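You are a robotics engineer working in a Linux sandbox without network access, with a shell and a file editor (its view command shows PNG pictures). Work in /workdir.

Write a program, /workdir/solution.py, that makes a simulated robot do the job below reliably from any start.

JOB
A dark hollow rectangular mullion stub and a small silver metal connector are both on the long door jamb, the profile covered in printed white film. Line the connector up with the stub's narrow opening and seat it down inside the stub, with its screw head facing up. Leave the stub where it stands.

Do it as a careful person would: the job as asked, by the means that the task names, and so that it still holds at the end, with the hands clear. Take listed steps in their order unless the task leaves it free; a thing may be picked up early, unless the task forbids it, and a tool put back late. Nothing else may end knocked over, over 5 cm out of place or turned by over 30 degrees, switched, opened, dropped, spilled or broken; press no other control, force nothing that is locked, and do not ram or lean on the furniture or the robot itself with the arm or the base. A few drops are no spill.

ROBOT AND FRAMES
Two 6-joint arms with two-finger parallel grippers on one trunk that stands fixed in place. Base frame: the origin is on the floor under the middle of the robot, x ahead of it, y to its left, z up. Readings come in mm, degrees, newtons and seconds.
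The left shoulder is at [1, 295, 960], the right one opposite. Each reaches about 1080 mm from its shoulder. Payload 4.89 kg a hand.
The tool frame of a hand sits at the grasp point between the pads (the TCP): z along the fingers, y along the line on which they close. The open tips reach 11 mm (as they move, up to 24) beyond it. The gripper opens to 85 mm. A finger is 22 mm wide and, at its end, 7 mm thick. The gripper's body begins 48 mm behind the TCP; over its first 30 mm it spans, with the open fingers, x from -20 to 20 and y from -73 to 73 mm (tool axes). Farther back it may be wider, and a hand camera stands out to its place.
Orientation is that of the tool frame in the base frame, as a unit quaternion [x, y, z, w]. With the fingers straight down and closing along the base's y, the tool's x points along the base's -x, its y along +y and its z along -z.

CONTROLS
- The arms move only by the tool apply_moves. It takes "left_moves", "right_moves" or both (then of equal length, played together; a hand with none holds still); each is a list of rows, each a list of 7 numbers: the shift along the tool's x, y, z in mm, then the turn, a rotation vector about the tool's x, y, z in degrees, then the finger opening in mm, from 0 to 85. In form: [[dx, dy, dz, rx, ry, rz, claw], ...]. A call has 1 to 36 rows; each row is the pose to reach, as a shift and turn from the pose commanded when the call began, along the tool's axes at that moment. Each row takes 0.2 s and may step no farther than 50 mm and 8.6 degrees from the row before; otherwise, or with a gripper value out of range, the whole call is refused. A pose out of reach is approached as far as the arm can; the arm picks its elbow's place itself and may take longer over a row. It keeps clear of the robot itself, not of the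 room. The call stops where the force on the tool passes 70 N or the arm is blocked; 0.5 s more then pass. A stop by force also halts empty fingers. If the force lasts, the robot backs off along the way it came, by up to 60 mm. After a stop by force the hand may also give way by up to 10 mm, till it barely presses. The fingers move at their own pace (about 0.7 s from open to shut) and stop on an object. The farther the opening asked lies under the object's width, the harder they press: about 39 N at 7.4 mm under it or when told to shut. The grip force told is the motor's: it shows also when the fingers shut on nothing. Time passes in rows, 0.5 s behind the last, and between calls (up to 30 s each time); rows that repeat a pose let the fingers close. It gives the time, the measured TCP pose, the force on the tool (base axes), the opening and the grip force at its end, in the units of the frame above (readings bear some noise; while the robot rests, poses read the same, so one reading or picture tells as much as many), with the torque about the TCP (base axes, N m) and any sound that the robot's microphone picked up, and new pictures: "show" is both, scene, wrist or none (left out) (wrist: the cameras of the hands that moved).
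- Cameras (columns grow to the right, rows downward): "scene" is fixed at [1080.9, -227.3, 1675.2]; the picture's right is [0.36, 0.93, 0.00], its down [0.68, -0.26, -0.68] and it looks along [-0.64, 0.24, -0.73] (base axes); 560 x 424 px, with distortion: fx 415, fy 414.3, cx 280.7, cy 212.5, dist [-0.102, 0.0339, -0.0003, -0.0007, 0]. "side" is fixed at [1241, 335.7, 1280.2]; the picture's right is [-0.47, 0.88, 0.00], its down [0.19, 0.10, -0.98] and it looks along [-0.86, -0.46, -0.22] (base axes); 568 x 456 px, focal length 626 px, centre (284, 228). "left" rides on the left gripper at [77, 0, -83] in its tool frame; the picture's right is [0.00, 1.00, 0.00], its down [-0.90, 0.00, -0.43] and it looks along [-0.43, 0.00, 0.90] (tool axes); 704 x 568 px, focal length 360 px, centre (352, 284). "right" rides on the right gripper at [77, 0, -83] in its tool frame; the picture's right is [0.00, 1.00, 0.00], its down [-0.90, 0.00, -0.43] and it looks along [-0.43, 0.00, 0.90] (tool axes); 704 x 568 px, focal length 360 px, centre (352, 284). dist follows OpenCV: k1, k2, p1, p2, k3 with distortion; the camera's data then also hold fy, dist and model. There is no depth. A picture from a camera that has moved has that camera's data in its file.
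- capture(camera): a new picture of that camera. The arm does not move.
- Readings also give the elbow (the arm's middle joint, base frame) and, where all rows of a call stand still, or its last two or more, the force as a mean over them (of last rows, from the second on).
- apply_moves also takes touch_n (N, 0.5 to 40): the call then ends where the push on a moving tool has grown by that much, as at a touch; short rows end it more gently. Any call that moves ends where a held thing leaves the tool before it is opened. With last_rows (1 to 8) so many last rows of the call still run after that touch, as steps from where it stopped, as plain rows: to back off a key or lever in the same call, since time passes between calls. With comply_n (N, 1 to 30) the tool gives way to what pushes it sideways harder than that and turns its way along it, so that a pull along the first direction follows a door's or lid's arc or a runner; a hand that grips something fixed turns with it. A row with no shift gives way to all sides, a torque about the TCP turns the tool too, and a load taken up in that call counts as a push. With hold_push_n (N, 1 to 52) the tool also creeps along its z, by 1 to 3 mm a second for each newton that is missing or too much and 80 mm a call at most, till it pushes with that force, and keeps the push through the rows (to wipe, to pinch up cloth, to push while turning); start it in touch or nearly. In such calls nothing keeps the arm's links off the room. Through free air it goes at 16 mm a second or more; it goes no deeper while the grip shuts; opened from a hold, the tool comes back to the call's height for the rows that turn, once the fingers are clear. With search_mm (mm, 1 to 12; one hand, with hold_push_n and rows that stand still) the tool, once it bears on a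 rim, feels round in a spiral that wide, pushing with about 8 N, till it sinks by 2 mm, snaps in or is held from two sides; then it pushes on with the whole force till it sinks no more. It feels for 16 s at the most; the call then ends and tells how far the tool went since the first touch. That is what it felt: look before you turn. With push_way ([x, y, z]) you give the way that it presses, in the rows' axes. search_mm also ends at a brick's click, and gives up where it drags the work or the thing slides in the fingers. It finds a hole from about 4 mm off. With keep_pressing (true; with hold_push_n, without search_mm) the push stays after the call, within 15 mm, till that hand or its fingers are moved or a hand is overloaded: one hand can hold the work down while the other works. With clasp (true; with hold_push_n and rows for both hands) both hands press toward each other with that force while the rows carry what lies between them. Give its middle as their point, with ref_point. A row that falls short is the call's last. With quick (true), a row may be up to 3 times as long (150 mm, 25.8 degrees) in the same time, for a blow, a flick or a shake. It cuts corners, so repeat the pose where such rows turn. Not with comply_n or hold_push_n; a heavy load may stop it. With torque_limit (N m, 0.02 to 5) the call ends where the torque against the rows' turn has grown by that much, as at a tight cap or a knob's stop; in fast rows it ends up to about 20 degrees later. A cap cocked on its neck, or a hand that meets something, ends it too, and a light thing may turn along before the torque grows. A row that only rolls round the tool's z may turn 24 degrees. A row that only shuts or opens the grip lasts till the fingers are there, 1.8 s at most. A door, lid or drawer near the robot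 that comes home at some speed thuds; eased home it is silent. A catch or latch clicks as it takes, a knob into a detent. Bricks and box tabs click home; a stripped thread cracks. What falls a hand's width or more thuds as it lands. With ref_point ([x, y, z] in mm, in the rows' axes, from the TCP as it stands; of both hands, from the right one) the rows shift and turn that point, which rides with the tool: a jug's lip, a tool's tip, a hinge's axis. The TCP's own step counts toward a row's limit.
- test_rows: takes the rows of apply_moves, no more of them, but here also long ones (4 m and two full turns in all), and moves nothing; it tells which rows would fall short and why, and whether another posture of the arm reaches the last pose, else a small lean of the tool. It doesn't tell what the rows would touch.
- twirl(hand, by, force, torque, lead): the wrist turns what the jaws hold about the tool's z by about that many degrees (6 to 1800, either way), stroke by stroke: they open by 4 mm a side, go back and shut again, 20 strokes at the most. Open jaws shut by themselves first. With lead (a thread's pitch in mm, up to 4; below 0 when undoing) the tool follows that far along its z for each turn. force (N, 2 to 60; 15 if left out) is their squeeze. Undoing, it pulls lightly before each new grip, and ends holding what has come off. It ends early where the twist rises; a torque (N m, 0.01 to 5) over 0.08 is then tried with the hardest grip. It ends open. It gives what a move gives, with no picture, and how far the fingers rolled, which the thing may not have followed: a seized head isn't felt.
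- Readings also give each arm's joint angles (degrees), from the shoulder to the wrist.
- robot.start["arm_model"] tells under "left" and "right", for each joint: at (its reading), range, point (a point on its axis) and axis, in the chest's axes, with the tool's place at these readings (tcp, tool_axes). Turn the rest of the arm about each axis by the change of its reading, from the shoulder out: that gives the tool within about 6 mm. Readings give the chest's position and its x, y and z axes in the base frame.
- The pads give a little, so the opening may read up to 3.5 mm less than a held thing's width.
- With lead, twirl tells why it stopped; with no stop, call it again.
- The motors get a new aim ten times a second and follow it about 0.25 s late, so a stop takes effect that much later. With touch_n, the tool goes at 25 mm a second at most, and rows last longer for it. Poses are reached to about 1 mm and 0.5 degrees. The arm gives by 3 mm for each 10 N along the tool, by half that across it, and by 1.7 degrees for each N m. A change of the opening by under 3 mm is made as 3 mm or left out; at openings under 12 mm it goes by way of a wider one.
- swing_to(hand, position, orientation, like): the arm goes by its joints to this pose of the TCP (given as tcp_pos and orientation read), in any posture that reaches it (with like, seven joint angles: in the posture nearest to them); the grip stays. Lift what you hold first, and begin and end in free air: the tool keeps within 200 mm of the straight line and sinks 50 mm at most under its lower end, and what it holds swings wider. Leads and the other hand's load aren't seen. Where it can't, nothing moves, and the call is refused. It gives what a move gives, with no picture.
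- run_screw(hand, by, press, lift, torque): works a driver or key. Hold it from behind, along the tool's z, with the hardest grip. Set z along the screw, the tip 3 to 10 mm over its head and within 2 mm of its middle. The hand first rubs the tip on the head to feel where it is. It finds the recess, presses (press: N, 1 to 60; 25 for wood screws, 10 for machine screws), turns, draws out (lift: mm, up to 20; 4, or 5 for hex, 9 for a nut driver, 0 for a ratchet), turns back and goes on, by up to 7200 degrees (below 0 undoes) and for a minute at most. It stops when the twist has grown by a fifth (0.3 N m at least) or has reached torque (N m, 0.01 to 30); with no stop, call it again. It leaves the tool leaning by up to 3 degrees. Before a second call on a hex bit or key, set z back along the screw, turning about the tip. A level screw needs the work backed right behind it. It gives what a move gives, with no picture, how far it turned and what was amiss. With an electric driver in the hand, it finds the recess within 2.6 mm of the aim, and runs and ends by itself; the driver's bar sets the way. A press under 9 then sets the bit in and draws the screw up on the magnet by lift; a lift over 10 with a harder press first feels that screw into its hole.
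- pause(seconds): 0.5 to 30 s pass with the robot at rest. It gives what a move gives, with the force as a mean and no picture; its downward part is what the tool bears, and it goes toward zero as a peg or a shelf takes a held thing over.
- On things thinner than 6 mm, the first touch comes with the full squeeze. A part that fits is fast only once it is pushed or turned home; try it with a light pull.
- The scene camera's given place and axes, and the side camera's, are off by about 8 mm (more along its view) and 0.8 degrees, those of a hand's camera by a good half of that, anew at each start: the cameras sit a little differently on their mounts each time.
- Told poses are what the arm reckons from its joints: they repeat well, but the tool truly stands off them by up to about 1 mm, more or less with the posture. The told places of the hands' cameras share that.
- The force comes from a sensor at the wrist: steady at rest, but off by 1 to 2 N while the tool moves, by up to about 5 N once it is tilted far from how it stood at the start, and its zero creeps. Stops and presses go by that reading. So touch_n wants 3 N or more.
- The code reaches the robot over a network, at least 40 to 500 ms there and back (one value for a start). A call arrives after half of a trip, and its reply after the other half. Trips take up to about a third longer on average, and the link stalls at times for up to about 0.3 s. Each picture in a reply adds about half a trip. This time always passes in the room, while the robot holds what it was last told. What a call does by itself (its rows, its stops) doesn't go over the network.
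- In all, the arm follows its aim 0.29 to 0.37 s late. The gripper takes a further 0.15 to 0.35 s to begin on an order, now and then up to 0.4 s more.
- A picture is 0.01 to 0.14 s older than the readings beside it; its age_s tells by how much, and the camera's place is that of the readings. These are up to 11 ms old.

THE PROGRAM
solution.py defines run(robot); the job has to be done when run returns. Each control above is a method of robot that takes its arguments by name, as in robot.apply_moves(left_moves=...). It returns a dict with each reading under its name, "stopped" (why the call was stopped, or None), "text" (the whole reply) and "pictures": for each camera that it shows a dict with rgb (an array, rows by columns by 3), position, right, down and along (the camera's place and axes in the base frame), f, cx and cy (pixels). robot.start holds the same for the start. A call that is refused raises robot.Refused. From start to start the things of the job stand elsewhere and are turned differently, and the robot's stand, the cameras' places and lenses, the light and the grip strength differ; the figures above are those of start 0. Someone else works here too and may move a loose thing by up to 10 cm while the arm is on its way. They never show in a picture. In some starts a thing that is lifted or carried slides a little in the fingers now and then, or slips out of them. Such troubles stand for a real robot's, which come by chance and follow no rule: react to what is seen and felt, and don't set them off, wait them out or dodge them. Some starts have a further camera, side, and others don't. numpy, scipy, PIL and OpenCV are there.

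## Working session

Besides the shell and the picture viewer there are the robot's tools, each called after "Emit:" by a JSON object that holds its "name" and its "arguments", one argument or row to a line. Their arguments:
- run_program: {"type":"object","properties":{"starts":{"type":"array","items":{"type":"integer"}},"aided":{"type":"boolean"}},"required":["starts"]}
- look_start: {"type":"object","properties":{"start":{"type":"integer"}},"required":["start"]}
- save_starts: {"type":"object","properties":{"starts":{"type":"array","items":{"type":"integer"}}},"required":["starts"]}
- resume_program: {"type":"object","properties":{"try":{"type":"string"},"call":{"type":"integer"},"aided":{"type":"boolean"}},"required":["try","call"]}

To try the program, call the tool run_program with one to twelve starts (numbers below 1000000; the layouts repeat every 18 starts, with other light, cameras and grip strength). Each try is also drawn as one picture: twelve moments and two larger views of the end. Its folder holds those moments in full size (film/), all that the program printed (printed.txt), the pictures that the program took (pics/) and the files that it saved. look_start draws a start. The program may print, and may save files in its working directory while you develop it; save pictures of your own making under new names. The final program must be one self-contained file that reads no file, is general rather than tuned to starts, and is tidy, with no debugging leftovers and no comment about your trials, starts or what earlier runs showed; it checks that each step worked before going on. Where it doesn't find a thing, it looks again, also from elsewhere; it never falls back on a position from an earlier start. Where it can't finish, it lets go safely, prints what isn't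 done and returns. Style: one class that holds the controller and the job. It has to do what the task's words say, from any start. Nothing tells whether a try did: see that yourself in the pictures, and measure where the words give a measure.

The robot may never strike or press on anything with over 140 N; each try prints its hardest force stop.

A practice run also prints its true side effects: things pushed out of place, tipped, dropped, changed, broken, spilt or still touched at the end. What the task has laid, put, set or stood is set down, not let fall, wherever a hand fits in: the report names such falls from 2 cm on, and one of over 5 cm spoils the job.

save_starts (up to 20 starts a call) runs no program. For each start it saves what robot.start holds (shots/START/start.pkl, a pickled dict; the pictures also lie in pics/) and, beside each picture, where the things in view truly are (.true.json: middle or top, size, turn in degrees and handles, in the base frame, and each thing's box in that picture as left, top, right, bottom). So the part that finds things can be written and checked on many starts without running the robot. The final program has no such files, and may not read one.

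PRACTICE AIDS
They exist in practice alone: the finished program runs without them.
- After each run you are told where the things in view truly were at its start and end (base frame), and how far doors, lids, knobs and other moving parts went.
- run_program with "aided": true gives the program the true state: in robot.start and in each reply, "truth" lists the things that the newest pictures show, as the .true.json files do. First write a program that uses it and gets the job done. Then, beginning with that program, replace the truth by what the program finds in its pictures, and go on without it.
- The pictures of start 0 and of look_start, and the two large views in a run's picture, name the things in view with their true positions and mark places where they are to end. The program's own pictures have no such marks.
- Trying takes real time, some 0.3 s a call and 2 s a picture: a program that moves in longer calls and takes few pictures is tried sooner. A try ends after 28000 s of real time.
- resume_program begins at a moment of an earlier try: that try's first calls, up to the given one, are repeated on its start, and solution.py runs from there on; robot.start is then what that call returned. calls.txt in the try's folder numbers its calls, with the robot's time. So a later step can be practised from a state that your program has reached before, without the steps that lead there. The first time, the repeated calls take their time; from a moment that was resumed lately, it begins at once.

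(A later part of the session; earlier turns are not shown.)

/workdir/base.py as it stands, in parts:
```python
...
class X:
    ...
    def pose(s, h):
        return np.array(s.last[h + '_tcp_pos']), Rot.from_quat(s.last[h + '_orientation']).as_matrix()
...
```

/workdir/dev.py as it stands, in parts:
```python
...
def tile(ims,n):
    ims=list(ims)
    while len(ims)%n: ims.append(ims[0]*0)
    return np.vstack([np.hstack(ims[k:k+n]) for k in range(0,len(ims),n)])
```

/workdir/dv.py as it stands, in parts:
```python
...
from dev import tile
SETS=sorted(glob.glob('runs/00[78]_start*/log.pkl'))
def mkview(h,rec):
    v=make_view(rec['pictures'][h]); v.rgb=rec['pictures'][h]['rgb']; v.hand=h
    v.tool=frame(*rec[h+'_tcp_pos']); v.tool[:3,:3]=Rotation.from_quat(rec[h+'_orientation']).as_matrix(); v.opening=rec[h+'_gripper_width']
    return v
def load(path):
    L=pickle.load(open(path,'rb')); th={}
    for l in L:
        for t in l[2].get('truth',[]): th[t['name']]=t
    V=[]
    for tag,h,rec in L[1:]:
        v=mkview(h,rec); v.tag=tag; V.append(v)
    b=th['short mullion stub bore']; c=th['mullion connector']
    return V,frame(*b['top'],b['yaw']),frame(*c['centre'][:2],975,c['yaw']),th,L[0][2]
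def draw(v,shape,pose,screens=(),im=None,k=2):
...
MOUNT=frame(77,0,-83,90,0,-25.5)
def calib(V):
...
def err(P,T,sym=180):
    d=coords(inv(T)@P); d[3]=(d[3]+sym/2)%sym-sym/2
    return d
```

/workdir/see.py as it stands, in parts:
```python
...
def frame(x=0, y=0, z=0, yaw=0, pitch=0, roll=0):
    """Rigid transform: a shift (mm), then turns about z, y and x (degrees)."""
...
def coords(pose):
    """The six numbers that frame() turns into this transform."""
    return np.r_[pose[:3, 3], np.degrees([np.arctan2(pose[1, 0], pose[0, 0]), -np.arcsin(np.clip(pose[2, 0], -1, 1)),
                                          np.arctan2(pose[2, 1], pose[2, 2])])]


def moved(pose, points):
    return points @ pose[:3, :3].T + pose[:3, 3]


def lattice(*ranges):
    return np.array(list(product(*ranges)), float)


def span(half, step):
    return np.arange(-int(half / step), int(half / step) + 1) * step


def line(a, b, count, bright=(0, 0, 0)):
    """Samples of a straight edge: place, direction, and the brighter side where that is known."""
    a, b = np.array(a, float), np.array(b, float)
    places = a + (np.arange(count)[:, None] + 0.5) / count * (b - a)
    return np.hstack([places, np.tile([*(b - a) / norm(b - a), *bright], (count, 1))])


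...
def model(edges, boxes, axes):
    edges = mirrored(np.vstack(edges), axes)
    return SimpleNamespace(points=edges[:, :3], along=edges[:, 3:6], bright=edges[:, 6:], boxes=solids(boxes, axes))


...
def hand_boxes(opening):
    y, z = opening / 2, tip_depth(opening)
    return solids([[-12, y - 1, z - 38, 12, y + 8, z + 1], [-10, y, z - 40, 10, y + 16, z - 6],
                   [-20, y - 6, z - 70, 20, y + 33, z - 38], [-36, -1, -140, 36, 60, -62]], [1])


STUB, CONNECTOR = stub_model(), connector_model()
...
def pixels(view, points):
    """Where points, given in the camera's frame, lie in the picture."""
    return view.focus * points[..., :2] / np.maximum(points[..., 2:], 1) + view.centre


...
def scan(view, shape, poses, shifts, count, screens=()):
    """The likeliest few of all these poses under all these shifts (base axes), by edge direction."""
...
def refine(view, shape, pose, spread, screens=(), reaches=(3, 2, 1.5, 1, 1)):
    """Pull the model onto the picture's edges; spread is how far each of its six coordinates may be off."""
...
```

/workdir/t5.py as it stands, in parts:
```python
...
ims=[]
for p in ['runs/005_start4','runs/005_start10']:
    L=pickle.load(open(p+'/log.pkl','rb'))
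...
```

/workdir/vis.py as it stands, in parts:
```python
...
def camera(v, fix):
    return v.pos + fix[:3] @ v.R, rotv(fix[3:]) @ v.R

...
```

View /workdir/v/a.png

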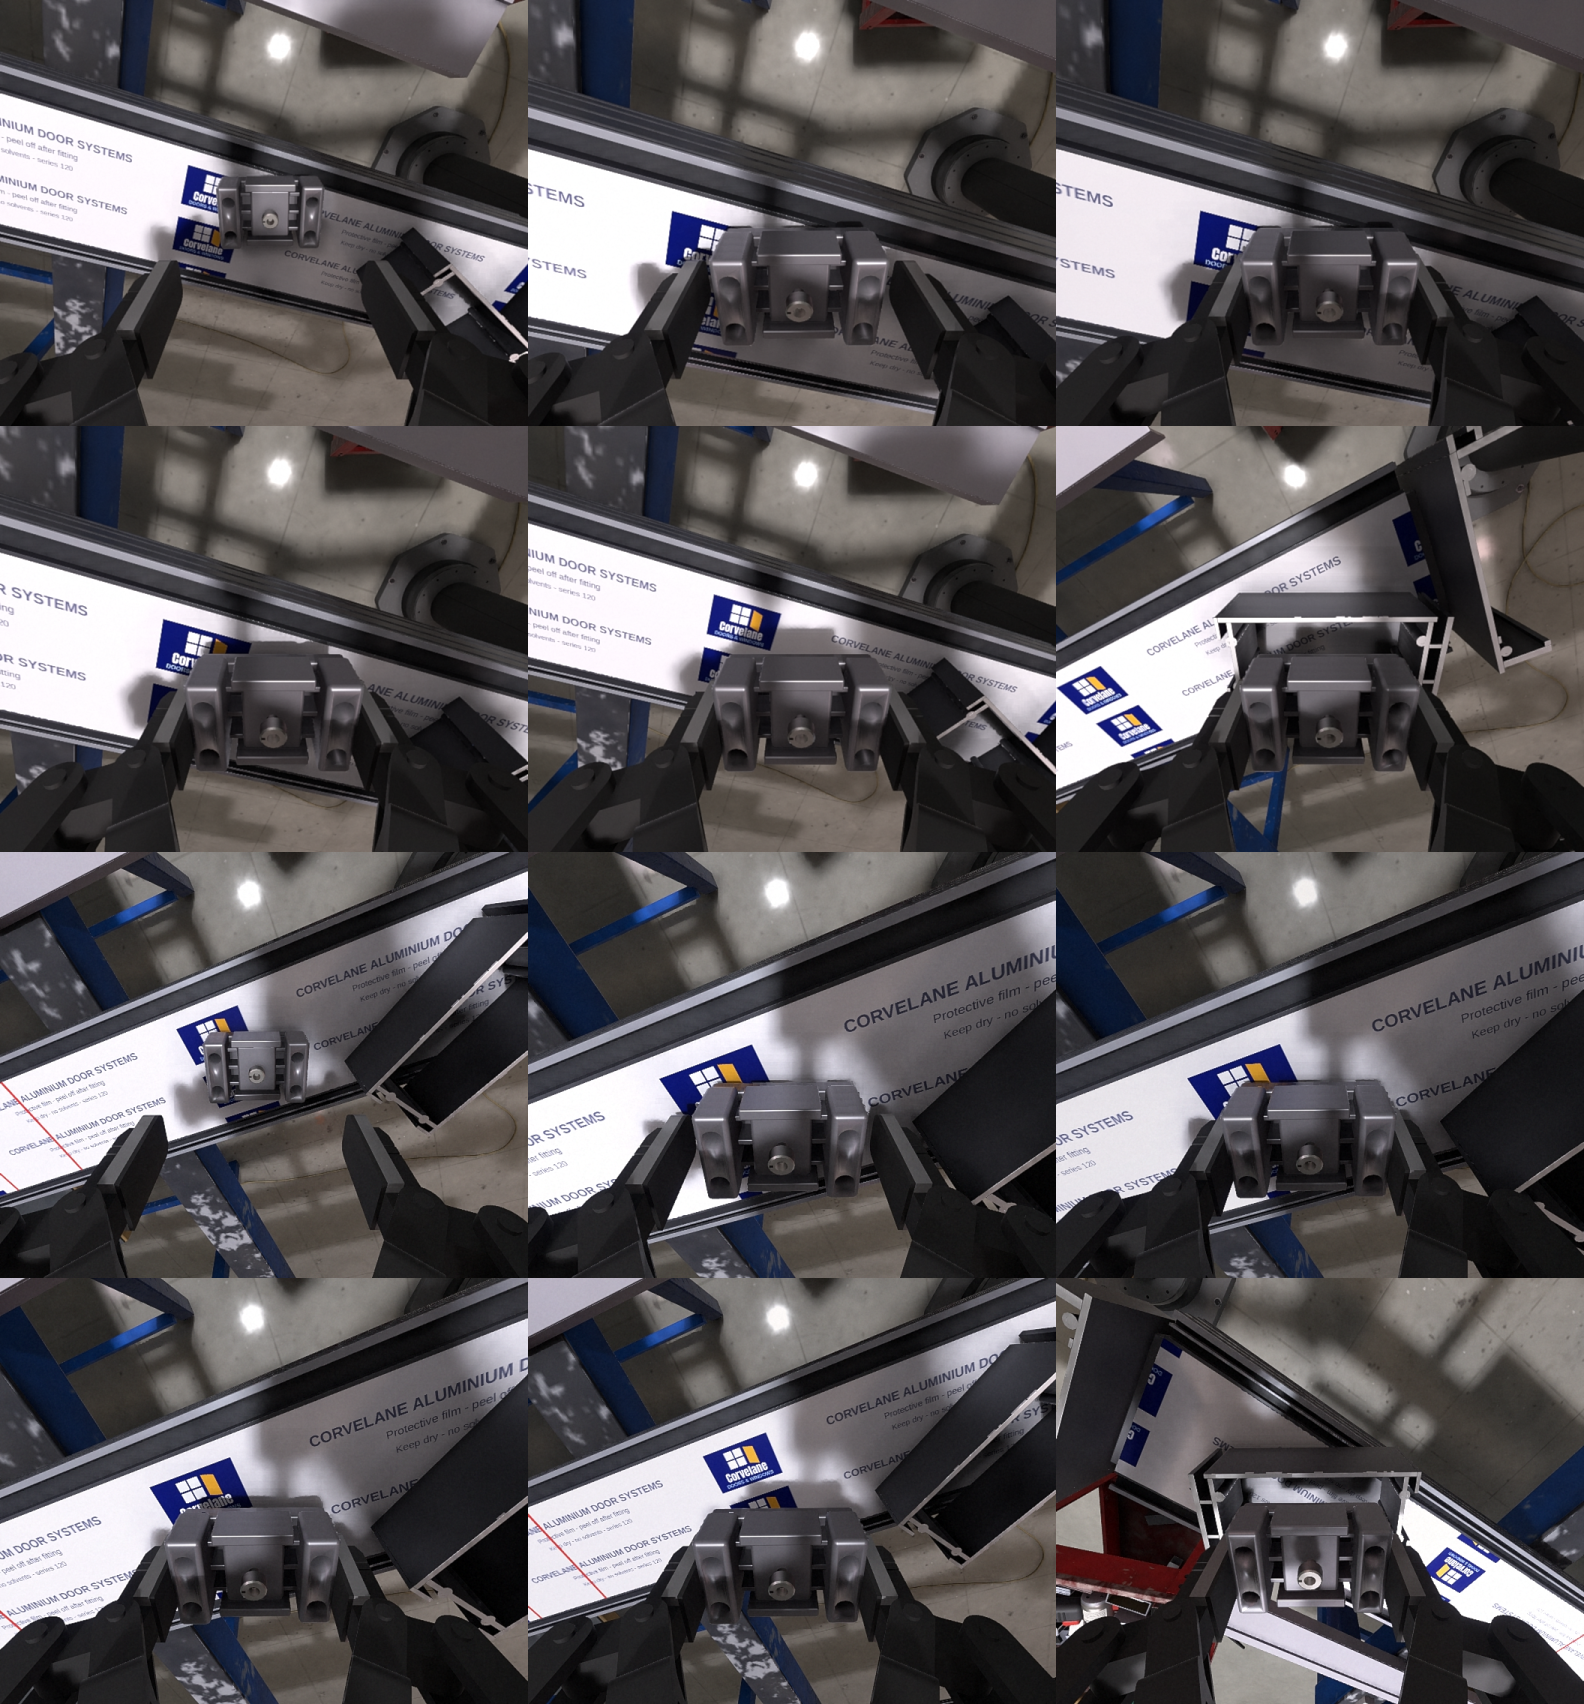

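```bash
cd /workdir; cat > t6.py <<'E'
from dv import *
ims=[]
for p in ['runs/004_start4','runs/005_start4','runs/005_start10']:
    L=pickle.load(open(p+'/log.pkl','rb'))
    V=[mkview(h,r) for t,h,r in L]
    m=calib(V[:1])
    for v,(tag,h,r) in zip(V,L):
        v.tool=v.camera@inv(MOUNT) if v is not V[0] else v.tool; v.camera=v.tool@m; v.screens=[(hand_boxes(v.opening),v.tool)]
        th={t['name']:t for t in r['truth']}
        if 'mullion connector' not in th: continue
        c=th['mullion connector']; C=frame(*c['centre'][:2],c['centre'][2]-15,c['yaw'])
        scr=list(v.screens)
        if 'short mullion stub bore' in th:
            b=th['short mullion stub bore']; S=frame(*b['top'],b['yaw']); scr.append((STUB.boxes,S))
        (sc,P),=scan(v,CONNECTOR,[C],lattice(span(8,1),span(8,1),span(8,1)),1,scr)
        f=refine(v,CONNECTOR,P,[3,3,3,3,1,3],scr)
        s='%s %s conn %.2f %.2f %s intool %s'%(p[5:],tag,sc,f.quality,err(f.pose,C),moved(inv(v.tool),f.pose[:3,3]))
        im=draw(v,CONNECTOR,f.pose,scr)
        if tag in('over','in','out'):
            scr=v.screens+[(CONNECTOR.boxes,f.pose)]
            (sc,P),=scan(v,STUB,[S],lattice(span(8,1),span(8,1),span(3,1)),1,scr)
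            g=refine(v,STUB,P,[3,3,3,3,.5,.5],scr)
            s+='\n      stub %.2f %.2f %.2f %s rel %s'%(sc,g.quality,g.share,err(g.pose,S),err(f.pose,g.pose))
            im=draw(v,STUB,g.pose,scr,im)
            if p.endswith('10') or tag=='over': ims.append(im[200:900,200:1200])
        print(s)
cv2.imwrite('v/a.png',tile(ims[1:5],2))
E
python t6.py
```

```text
Traceback (most recent call last):
  File "/workdir/t6.py", line 5, in <module>
    V=[mkview(h,r) for t,h,r in L]
       ~~~~~~^^^^^
  File "/workdir/dv.py", line 7, in mkview
    v.tool=frame(*rec[h+'_tcp_pos']); v.tool[:3,:3]=Rotation.from_quat(rec[h+'_orientation']).as_matrix(); v.opening=rec[h+'_gripper_width']
                  ~~~^^^^^^^^^^^^^^
KeyError: 'side_tcp_pos'
```

View /workdir/v/a.png

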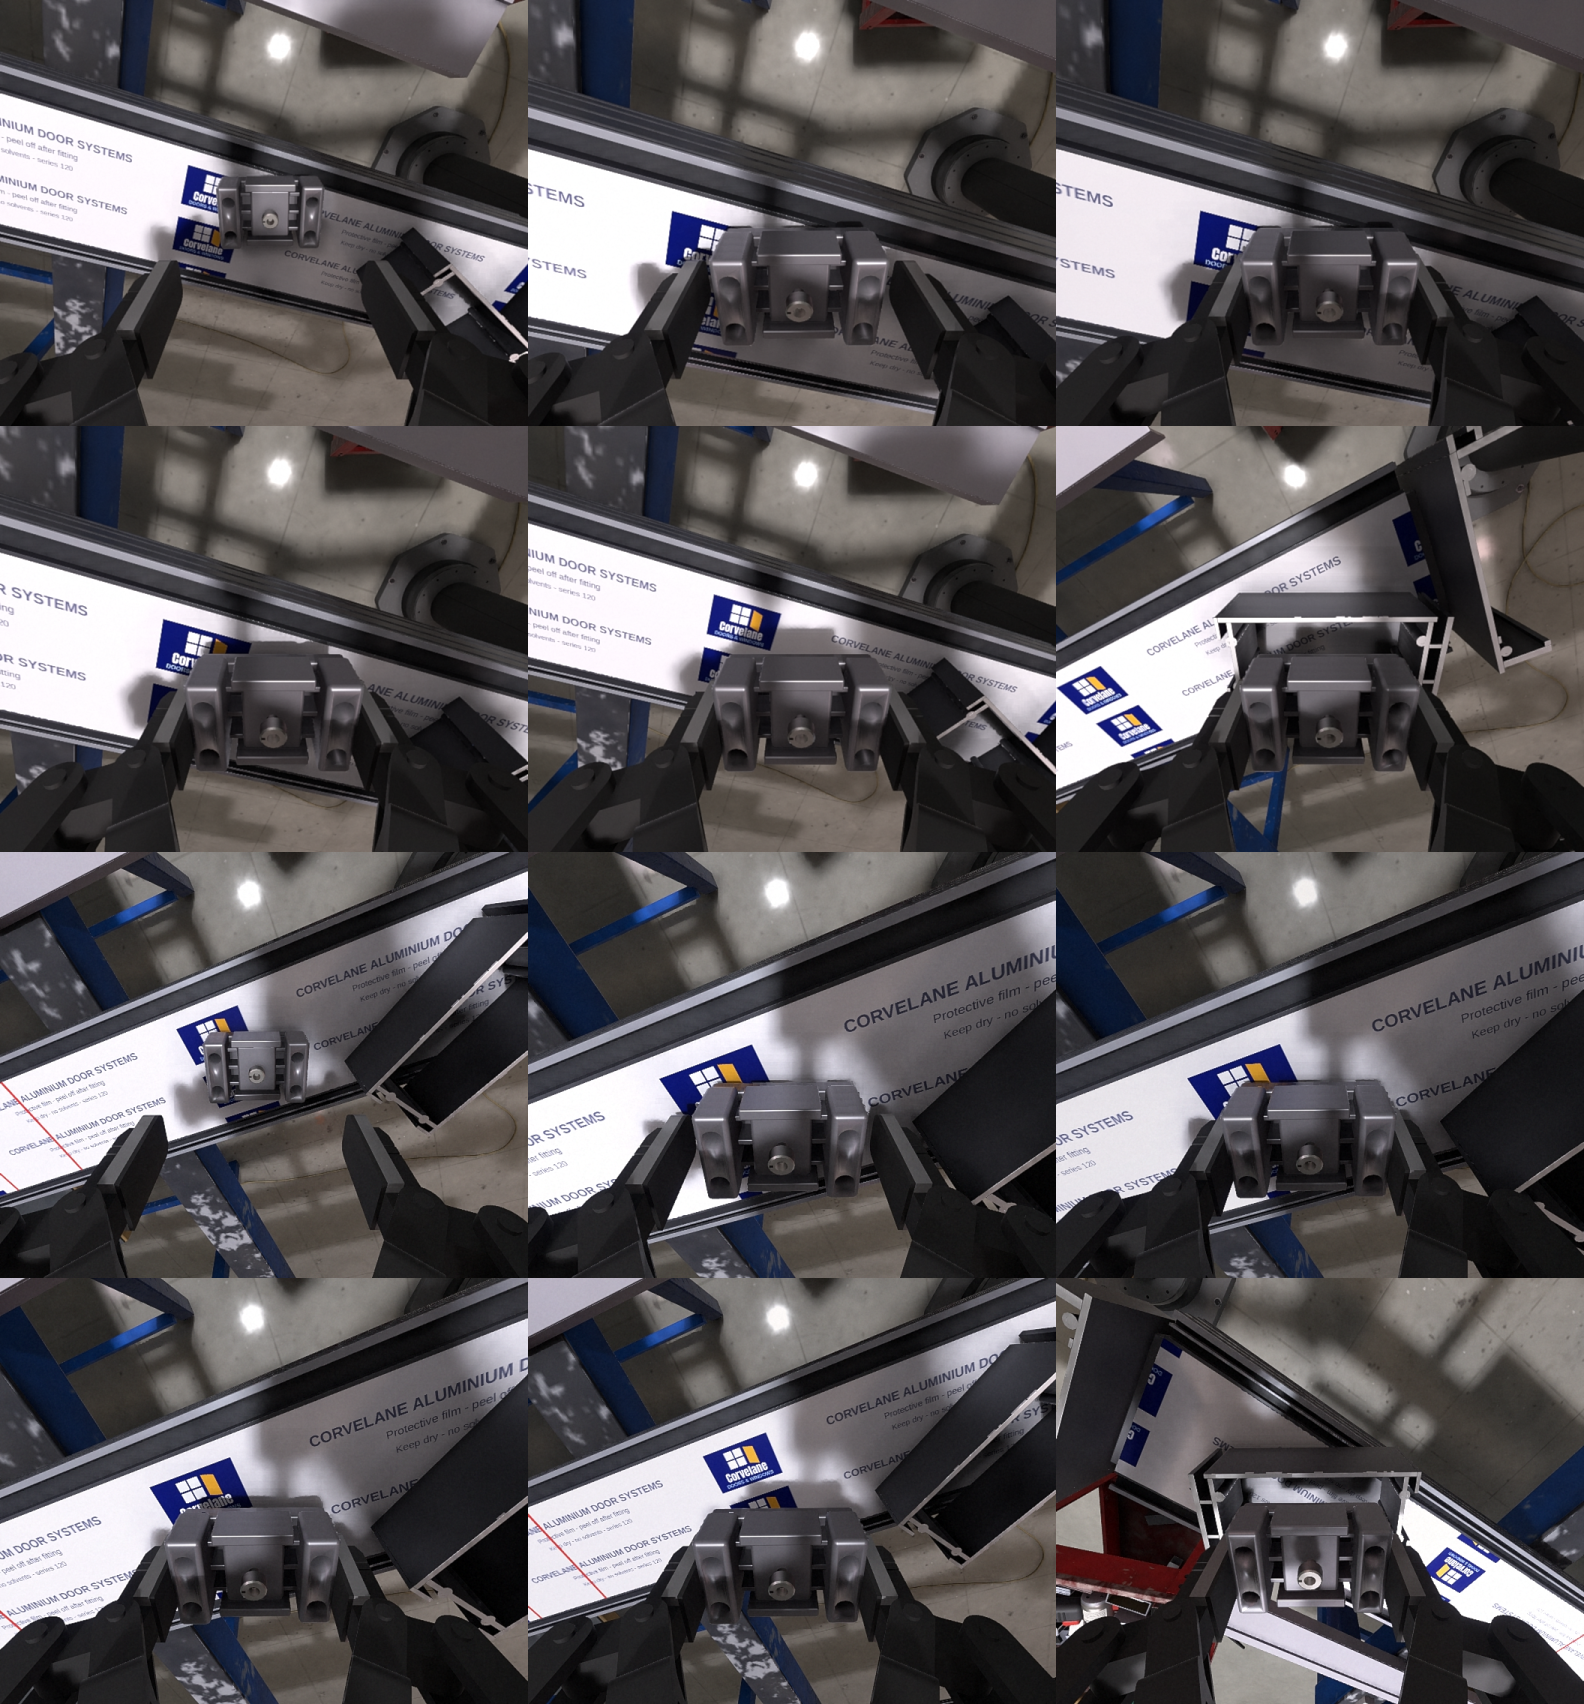

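```bash
cd /workdir; sed -i "s/    L=pickle.load(open(p+'\/log.pkl','rb'))/    L=[l for l in pickle.load(open(p+'\/log.pkl','rb')) if l[1] in('left','right')]/" t6.py; python t6.py
```

```text
004_start4 hover conn 0.55 0.72 [-0.23 -0.08  0.91  0.5  -0.12  0.03] intool [-0.68  0.05 93.63]
004_start4 down conn 0.50 0.59 [-0.18 -1.16 -0.39  0.59  0.05 -1.  ] intool [-1.64 -0.02 36.72]
004_start4 grip conn 0.50 0.60 [-0.27 -1.25 -0.52  0.46  0.28 -0.9 ] intool [-1.66 -0.07 37.  ]
004_start4 up conn 0.51 0.60 [-0.58 -1.45 -0.46 -0.15  0.09 -0.17] intool [-1.46 -0.01 36.86]
004_start4 over conn 0.45 0.50 [-0.1  -1.59 -1.02  0.07 -0.02 -0.58] intool [-2.16  0.05 42.51]
      stub 0.56 0.76 0.66 [-0.85 -0.08  0.48  0.55 -0.05  0.19] rel [ 1.02  1.85 56.49 -0.48 -0.06 -0.39]
004_start4 over conn 0.46 0.50 [ 0.68 -1.07 -1.29  0.18 -0.07  0.19] intool [-2.05  0.24 42.48]
      stub 0.54 0.74 0.61 [-1.03  0.14  0.45  0.53 -0.04  0.23] rel [ 1.29  1.53 44.25 -0.35 -0.11  0.42]
004_start4 in conn 0.47 0.50 [-0.27 -1.1  -0.75  0.02 -0.25  0.39] intool [-1.72  0.19 42.31]
      stub 0.52 0.76 0.58 [-0.86  0.17  0.45  0.52 -0.04  0.25] rel [ 0.71  1.97 31.79  0.5  -0.29  0.64]
004_start4 in conn 0.51 0.54 [-0.4  -1.28 -0.43  0.05  0.04 -1.1 ] intool [-2.03  0.11 42.43]
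      stub 0.59 0.80 0.67 [-0.68  0.07  0.22  0.53 -0.06  0.16] rel [ 0.68  2.15 17.35 -0.49 -0.02 -0.94]
004_start4 in conn 0.50 0.57 [ 0.31 -0.79 -1.01  0.17  0.28 -1.09] intool [-1.82  0.2  42.25]
      stub 0.58 0.76 0.64 [-0.85 -0.28  0.16  0.46 -0.17 -0.06] rel [ 1.04  2.39  6.83 -0.29  0.11 -1.15]
004_start4 in conn 0.52 0.56 [ 0.4  -1.16 -0.89 -0.3  -0.26  0.29] intool [-1.73  0.15 42.25]
      stub 0.58 0.75 0.61 [-1.   -0.02  0.02  0.47 -0.02 -0.04] rel [ 1.49  1.6   2.1   0.23 -0.28  0.25]
004_start4 in conn 0.51 0.58 [-0.16 -0.92 -0.17  0.14 -0.1  -0.04] intool [-1.89  0.11 42.26]
      stub 0.55 0.74 0.61 [-0.95 -0.17  0.26  0.52 -0.02  0.03] rel [ 0.69  1.98 -0.43 -0.39 -0.12 -0.01]
004_start4 in conn 0.52 0.59 [-0.14 -1.16 -0.38  0.27 -0.11 -0.67] intool [-2.16  0.07 42.06]
      stub 0.56 0.74 0.60 [-1.01 -0.2   0.24  0.48 -0.06 -0.02] rel [ 0.73  2.26 -0.62 -0.21 -0.16 -0.68]
004_start4 in conn 0.51 0.59 [-0.11 -1.32 -0.42  0.08 -0.1  -1.28] intool [-2.33  0.09 42.08]
      stub 0.54 0.75 0.60 [-0.97 -0.09  0.26  0.41 -0.11  0.02] rel [ 0.66  2.31 -0.68 -0.33 -0.22 -1.26]
004_start4 open conn 0.52 0.58 [-0.1  -1.22 -0.44  0.21 -0.1  -0.85] intool [-2.22  0.09 42.12]
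004_start4 open conn 0.53 0.58 [-0.17 -1.42 -0.58  0.2  -0.13 -0.97] intool [-2.31  0.11 42.1 ]
004_start4 out conn 0.66 0.82 [-0.2  -0.45  0.49  0.44 -0.04 -0.85] intool [-1.55  0.06 98.98]
      stub 0.64 0.79 0.86 [-1.55  0.08  0.35  0.48 -0.07  0.05] rel [ 1.32  1.26  0.13 -0.04 -0.11 -0.8 ]
005_start4 hover conn 0.46 0.64 [-0.4  -0.27  0.78  0.23  0.42  1.55] intool [ 0.96  0.34 94.04]
005_start4 down conn 0.39 0.50 [-0.28 -0.9   0.64  0.53  0.22 -0.25] intool [ 0.65 -0.59 24.6 ]
005_start4 grip conn 0.39 0.47 [ 0.19 -0.26  0.06 -0.04 -0.13 -0.1 ] intool [-0.27 -0.06 25.3 ]
005_start4 up conn 0.41 0.48 [-0.37 -0.99  0.94  0.29  0.16  0.18] intool [ 0.78  0.   24.59]
005_start4 up conn 0.42 0.52 [ 0.03 -0.44  0.35  0.1   0.23 -0.43] intool [-0.19  0.02 25.37]
005_start4 over conn 0.46 0.49 [ 0.32 -1.77  1.7   0.34  0.29 -0.22] intool [ 1.59 -0.08 23.99]
      stub 0.58 0.82 0.62 [-1.3   0.43  0.66  0.55 -0.01 -0.41] rel [ 1.    0.87 65.06 -0.21  0.27 -0.63]
005_start4 in conn 0.39 0.45 [0.66 0.3  0.12 0.45 0.17 0.15] intool [-0.45  0.14 25.27]
      stub 0.63 0.79 0.47 [-1.    0.74  0.1   0.47 -0.04  0.05] rel [ 1.67 -1.51  0.02 -0.02  0.13  0.2 ]
005_start4 open conn 0.40 0.48 [ 0.75  0.42 -0.19 -0.06  0.07 -0.04] intool [-0.74  0.02 25.65]
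005_start4 open conn 0.40 0.47 [ 0.79  0.02  0.18 -0.04  0.13 -0.17] intool [-0.29  0.07 25.29]
005_start4 open conn 0.40 0.48 [ 0.53 -0.47  0.59  0.24  0.38 -0.13] intool [ 0.15  0.24 24.87]
005_start4 open conn 0.40 0.51 [ 0.38 -0.3   0.38  0.67  0.7  -0.1 ] intool [-0.01  0.39 24.98]
005_start4 out conn 0.46 0.61 [ 0.9  -0.59  1.74  1.14  0.01  0.65] intool [ 0.32  0.75 97.83]
      stub 0.59 0.79 0.53 [-0.88 -0.62 -0.36 -0.03 -0.05 -0.13] rel [  1.26   0.91 -71.9    0.17  -0.04   0.53]
005_start10 hover conn 0.47 0.62 [ 0.08 -0.77  0.81  0.4   0.13  1.19] intool [ 0.88 -0.38 93.64]
005_start10 down conn 0.42 0.51 [ 0.1  -1.05  1.1  -0.27 -0.74 -0.06] intool [ 1.4  -0.17 23.61]
005_start10 grip conn 0.42 0.46 [ 0.02 -0.16  0.44  0.38 -0.12  0.3 ] intool [ 0.72  0.09 24.56]
005_start10 up conn 0.39 0.47 [-0.15 -0.42  0.48  0.25 -0.61 -0.03] intool [ 0.89  0.01 24.76]
005_start10 up conn 0.41 0.47 [ 0.33 -0.79  0.07 -0.03 -0.1   0.06] intool [ 1.12  0.13 24.56]
005_start10 over conn 0.53 0.63 [-0.2   0.49 -0.89 -0.14  0.59  1.07] intool [ 0.16  0.08 30.45]
      stub 0.52 0.70 0.63 [-1.67 -0.66  0.79  0.28  0.09  0.04] rel [ 0.82  0.36 59.32 -0.42  0.5   1.03]
005_start10 in conn 0.55 0.64 [ 0.56  1.63  0.1  -0.11 -0.16  1.13] intool [-0.24 -0.03 30.41]
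      stub 0.52 0.70 0.52 [-0.88  0.5  -0.15  0.14 -0.11  0.04] rel [ 0.89  0.3   0.25 -0.25 -0.05  1.09]
005_start10 open conn 0.56 0.66 [ 0.54  1.18 -0.19  0.01 -0.08  0.08] intool [ 0.22  0.03 30.7 ]
005_start10 open conn 0.58 0.64 [ 0.54  1.12 -0.15 -0.16 -0.12  0.03] intool [ 0.28  0.05 30.77]
005_start10 open conn 0.56 0.65 [ 0.53  1.13 -0.18 -0.04 -0.16  0.04] intool [ 0.27  0.05 30.69]
005_start10 open conn 0.56 0.65 [ 0.53  1.13 -0.17 -0.06 -0.14  0.01] intool [ 0.27  0.07 30.68]
005_start10 out conn 0.40 0.60 [ 0.55 -0.36  1.89 -0.02  0.12  0.93] intool [ 1.47  0.68 97.41]
      stub 0.57 0.63 0.57 [-1.19 -0.57  0.06  0.09 -0.08 -0.25] rel [  1.08  -0.33 -67.17  -0.11   0.21   1.17]
```

View /workdir/v/a.png

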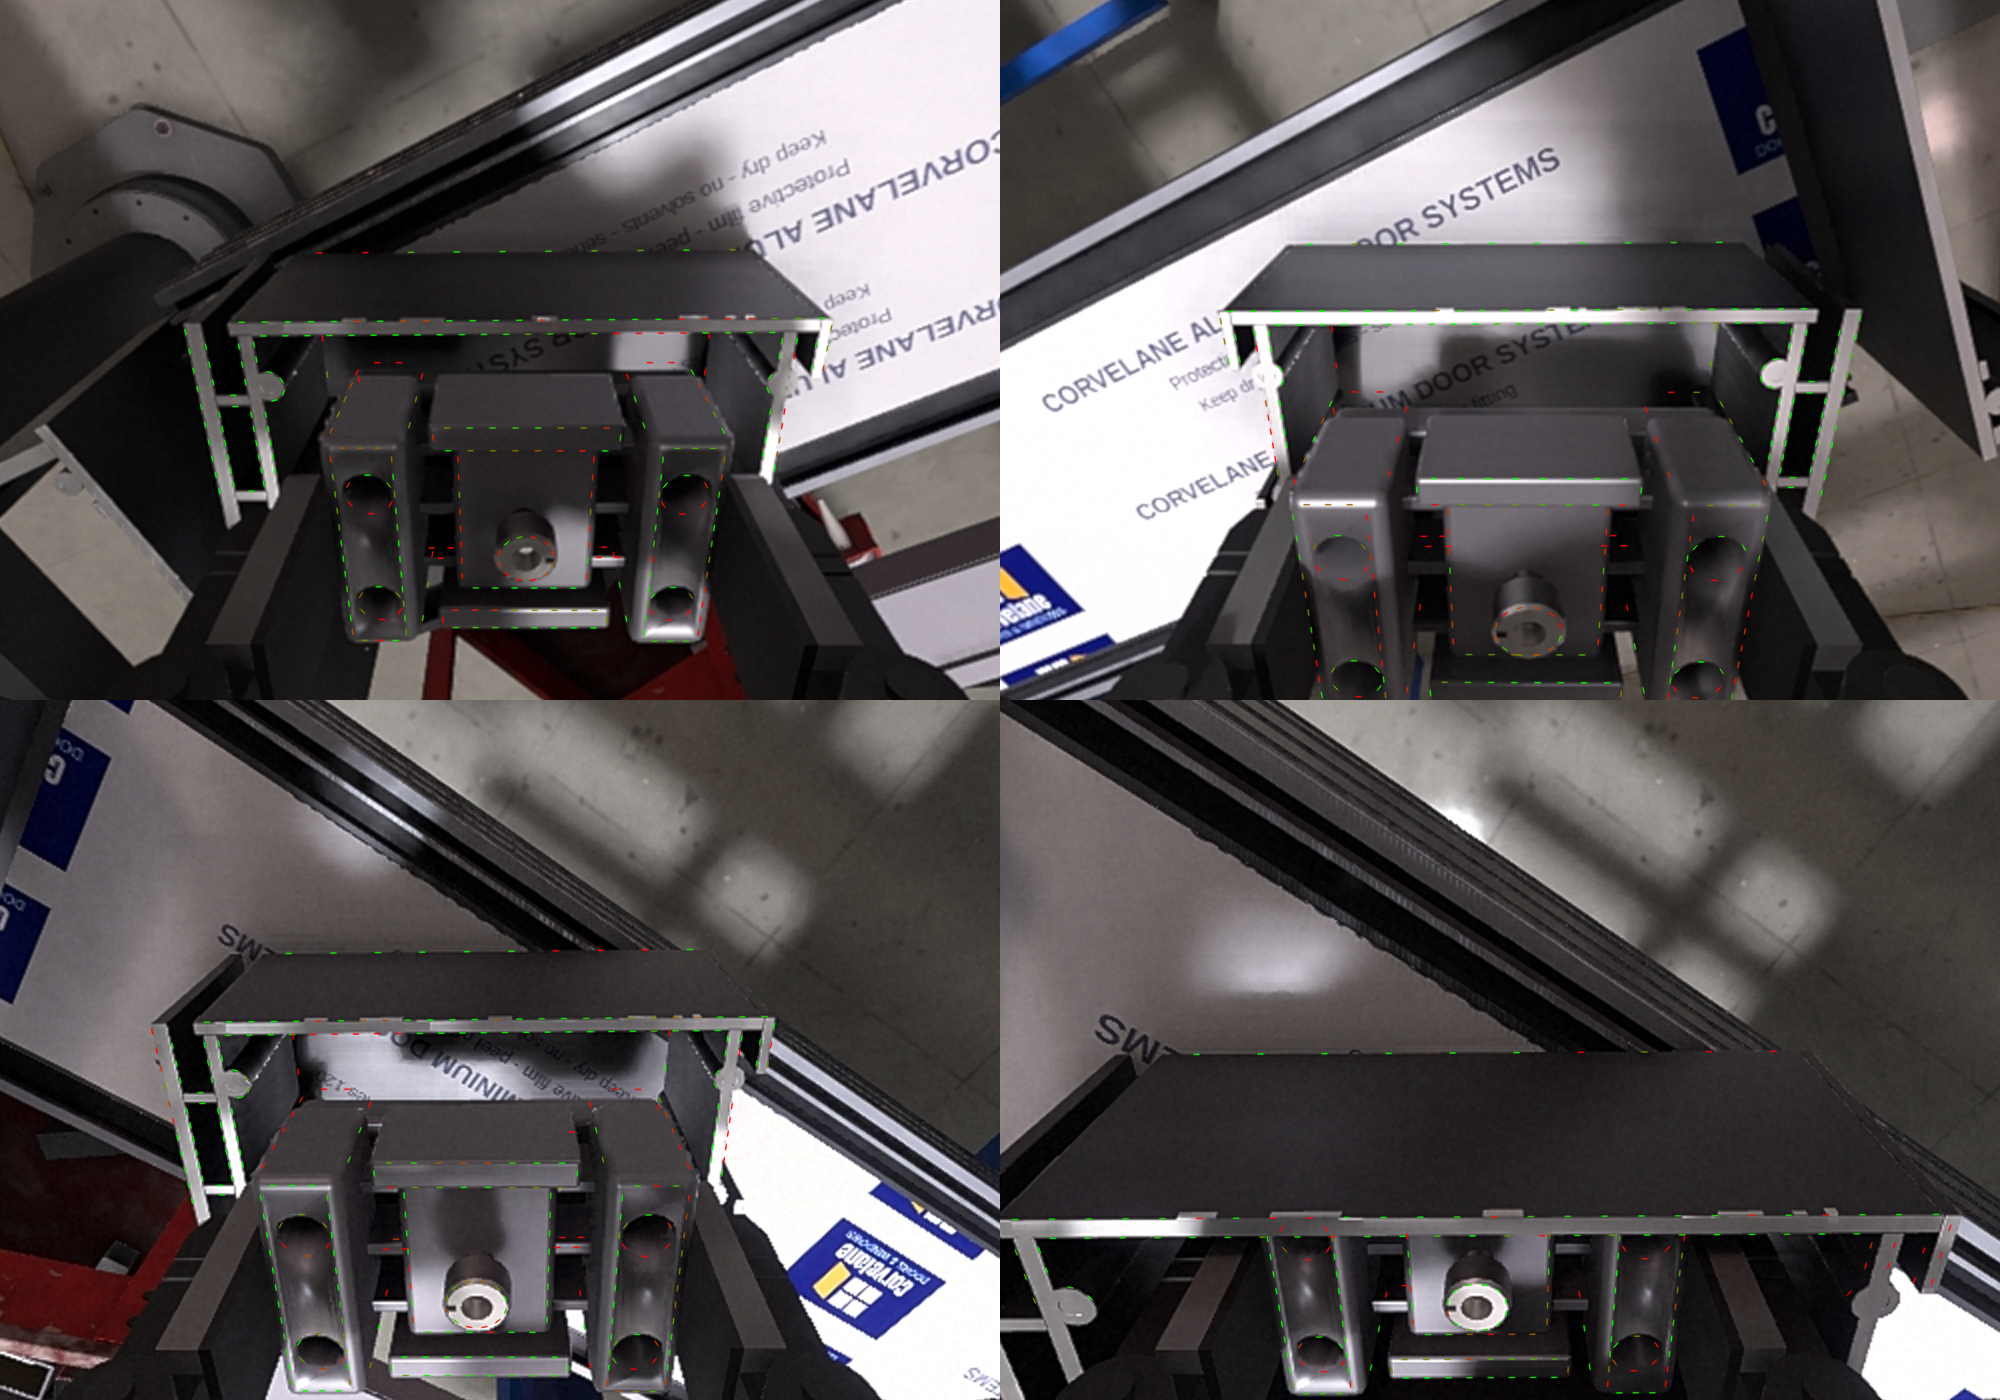

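```bash
cd /workdir; df -h . | tail -1; ls runs/005_start12/pics | head -5; cat > t7.py <<'E'
from dv import *
FH=48.3
JAMB=model([line((-200,FH,0),(200,FH,0),60,(0,-1,0))],[],[1])
def film_contrast(view,pose,along,across):
    grid=np.stack(np.meshgrid(along,np.arange(across[0]-55,across[-1]+56),[0],indexing='ij'),-1)[:,:,0]
    at=pixels(view,moved(inv(view.camera)@pose,grid)).astype(np.float32)
    grey=cv2.blur(cv2.remap(view.image,at,None,cv2.INTER_LINEAR,borderMode=cv2.BORDER_REPLICATE).mean(2),(5,1))
    side=lambda o: grey[:,55+o:55+o+len(across)]
    return np.minimum(side(45)-side(52),side(-45)-side(-52))
for p in SETS:
    V,S,C,th,st=load(p); V=V[:3]; calib(V)
    s=''
    for v in V[:2]:
        t0=time.process_time()
        across=span(160,1); best=[]
        for z,yaw in lattice(975+span(48,8),span(12,1)):
            pose=frame(v.camera[0,3]+100,0,z,yaw)
            c=film_contrast(v,pose,span(130,10),across).mean(0)
            best.append((c.max(),pose@frame(y=across[c.argmax()])))
        sc,P=max(best,key=lambda b:b[0])
        f=refine(v,JAMB,P,[.01,3,6,1,.3,.01],v.screens)
        al=np.arange(-330,100,5); c=film_contrast(v,f.pose,al,np.array([0]))[:,0]
        good=np.convolve(c>0.3*sc,np.ones(4),'valid')==4
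        s+=' | %.1f %.2f %s end %.0f'%(sc,f.quality,coords(f.pose)[1:5],f.pose[0,3]+al[good.argmax()])
    print(p[9:17],s,th.get('jamb end channel',{}).get('centre'),S[0,3],round(time.process_time()-t0,1))
E
python t7.py
```

```text
/dev/vda        252G  2.3G   79G   3% /
000_left.json
000_left.png
000_right.json
000_right.png
000_scene.json
start1/l  | 4.3 0.63 [ -1.06 970.06   0.06  -0.  ] end 609 | 4.8 0.89 [ -0.85 969.97   0.07  -0.02] end 584 [574.0, -2.0, 959.0] 650.0 0.2
start11/  | 4.4 0.76 [ 51.11 967.4    0.     0.01] end 526 | 6.4 0.92 [ 51.19 967.34  -0.    -0.02] end 611 [524.0, 48.0, 959.0] 588.0 0.2
start12/  | 4.2 0.84 [  -8.36 1007.16   -0.22   -0.08] end 531 | 5.2 0.85 [ -1.34 967.64  -0.27  -0.03] end 565 [524.0, -2.0, 959.0] 544.0 0.2
start2/l  | 4.0 0.78 [  0.02 967.86  -0.06  -0.06] end 524 | 5.4 0.91 [ -0.36 967.95  -0.08   0.03] end 564 [524.0, -2.0, 959.0] 582.0 0.2
start5/l  | 3.5 0.69 [ -50.17 1008.98   -0.06   -0.15] end 528 | 4.4 0.88 [-50.83 970.83  -0.07  -0.23] end 638 [524.0, -52.0, 959.0] 600.0 0.2
start9/l  | 2.9 0.67 [ -51.18 1009.23    0.25    0.04] end 525 | 5.2 0.77 [-51.85 971.4    0.25  -0.04] end 555 [524.0, -52.0, 959.0] 737.0 0.2
start0/l  | 4.3 0.78 [ -0.23 968.55  -0.07   0.1 ] end 523 | 5.8 0.92 [ -0.29 968.62  -0.07   0.16] end 617 [524.0, -2.0, 959.0] 600.0 0.2
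start10/  | 2.7 0.74 [ -50.41 1006.23   -0.02    0.03] end 528 | 3.8 0.88 [-50.93 968.94  -0.04  -0.03] end 689 [524.0, -52.0, 959.0] 633.0 0.2
start13/  | 2.5 0.75 [   6.23 1007.77   -0.04   -0.06] end 591 | 5.5 0.82 [ -0.05 969.76  -0.1    0.02] end 574 [574.0, -2.0, 959.0] 703.0 0.2
start14/  | 4.1 0.85 [ 51.27 968.54   0.08  -0.06] end 523 | 2.3 0.98 [ -55.4  1028.38    0.05   -0.1 ] end 643 [524.0, 48.0, 959.0] 840.0 0.2
start15/  | 4.3 0.63 [ 49.93 970.61  -0.06  -0.03] end 577 | 5.1 0.85 [ 49.72 970.08  -0.07   0.04] end 683 [574.0, 48.0, 959.0] 651.0 0.2
start16/  | 3.5 0.82 [  -7.09 1009.02   -0.05   -0.26] end 530 | 3.8 0.89 [ -0.29 969.99  -0.11   0.02] end 560 [524.0, -2.0, 959.0] 640.0 0.2
start17/  | 4.4 0.84 [  -6.44 1007.47    0.15   -0.08] end 533 | 3.0 0.78 [ -0.32 969.37   0.13  -0.03] end 668 [524.0, -2.0, 959.0] 611.0 0.2
start22/  | 3.5 0.76 [  -7.21 1006.56   -0.05   -0.11] end 588 | 5.6 0.80 [ -0.68 969.53  -0.09  -0.07] end 564 [524.0, -2.0, 959.0] 591.0 0.2
start3/l  | 3.6 0.61 [ -1.23 968.37  -0.09  -0.03] end 658 | 4.5 0.90 [ -0.97 968.37  -0.08  -0.05] end 648 [574.0, -2.0, 959.0] 613.0 0.2
start6/l  | 4.5 0.66 [ 51.65 969.45   0.1   -0.12] end 525 | 5.7 0.85 [ 51.17 969.43   0.1   -0.09] end 553 [524.0, 48.0, 959.0] 698.0 0.2
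start7/l  | 2.7 0.64 [-51.45 966.56   0.     0.05] end 509 | 5.1 0.77 [-51.61 966.84   0.03  -0.1 ] end 559 [524.0, -52.0, 959.0] 747.0 0.2
start8/l  | 4.3 0.83 [  -6.47 1009.42    0.04   -0.21] end 534 | 3.8 0.81 [ -0.04 971.39   0.04  -0.12] end 564 [524.0, -2.0, 959.0] 631.0 0.2
```

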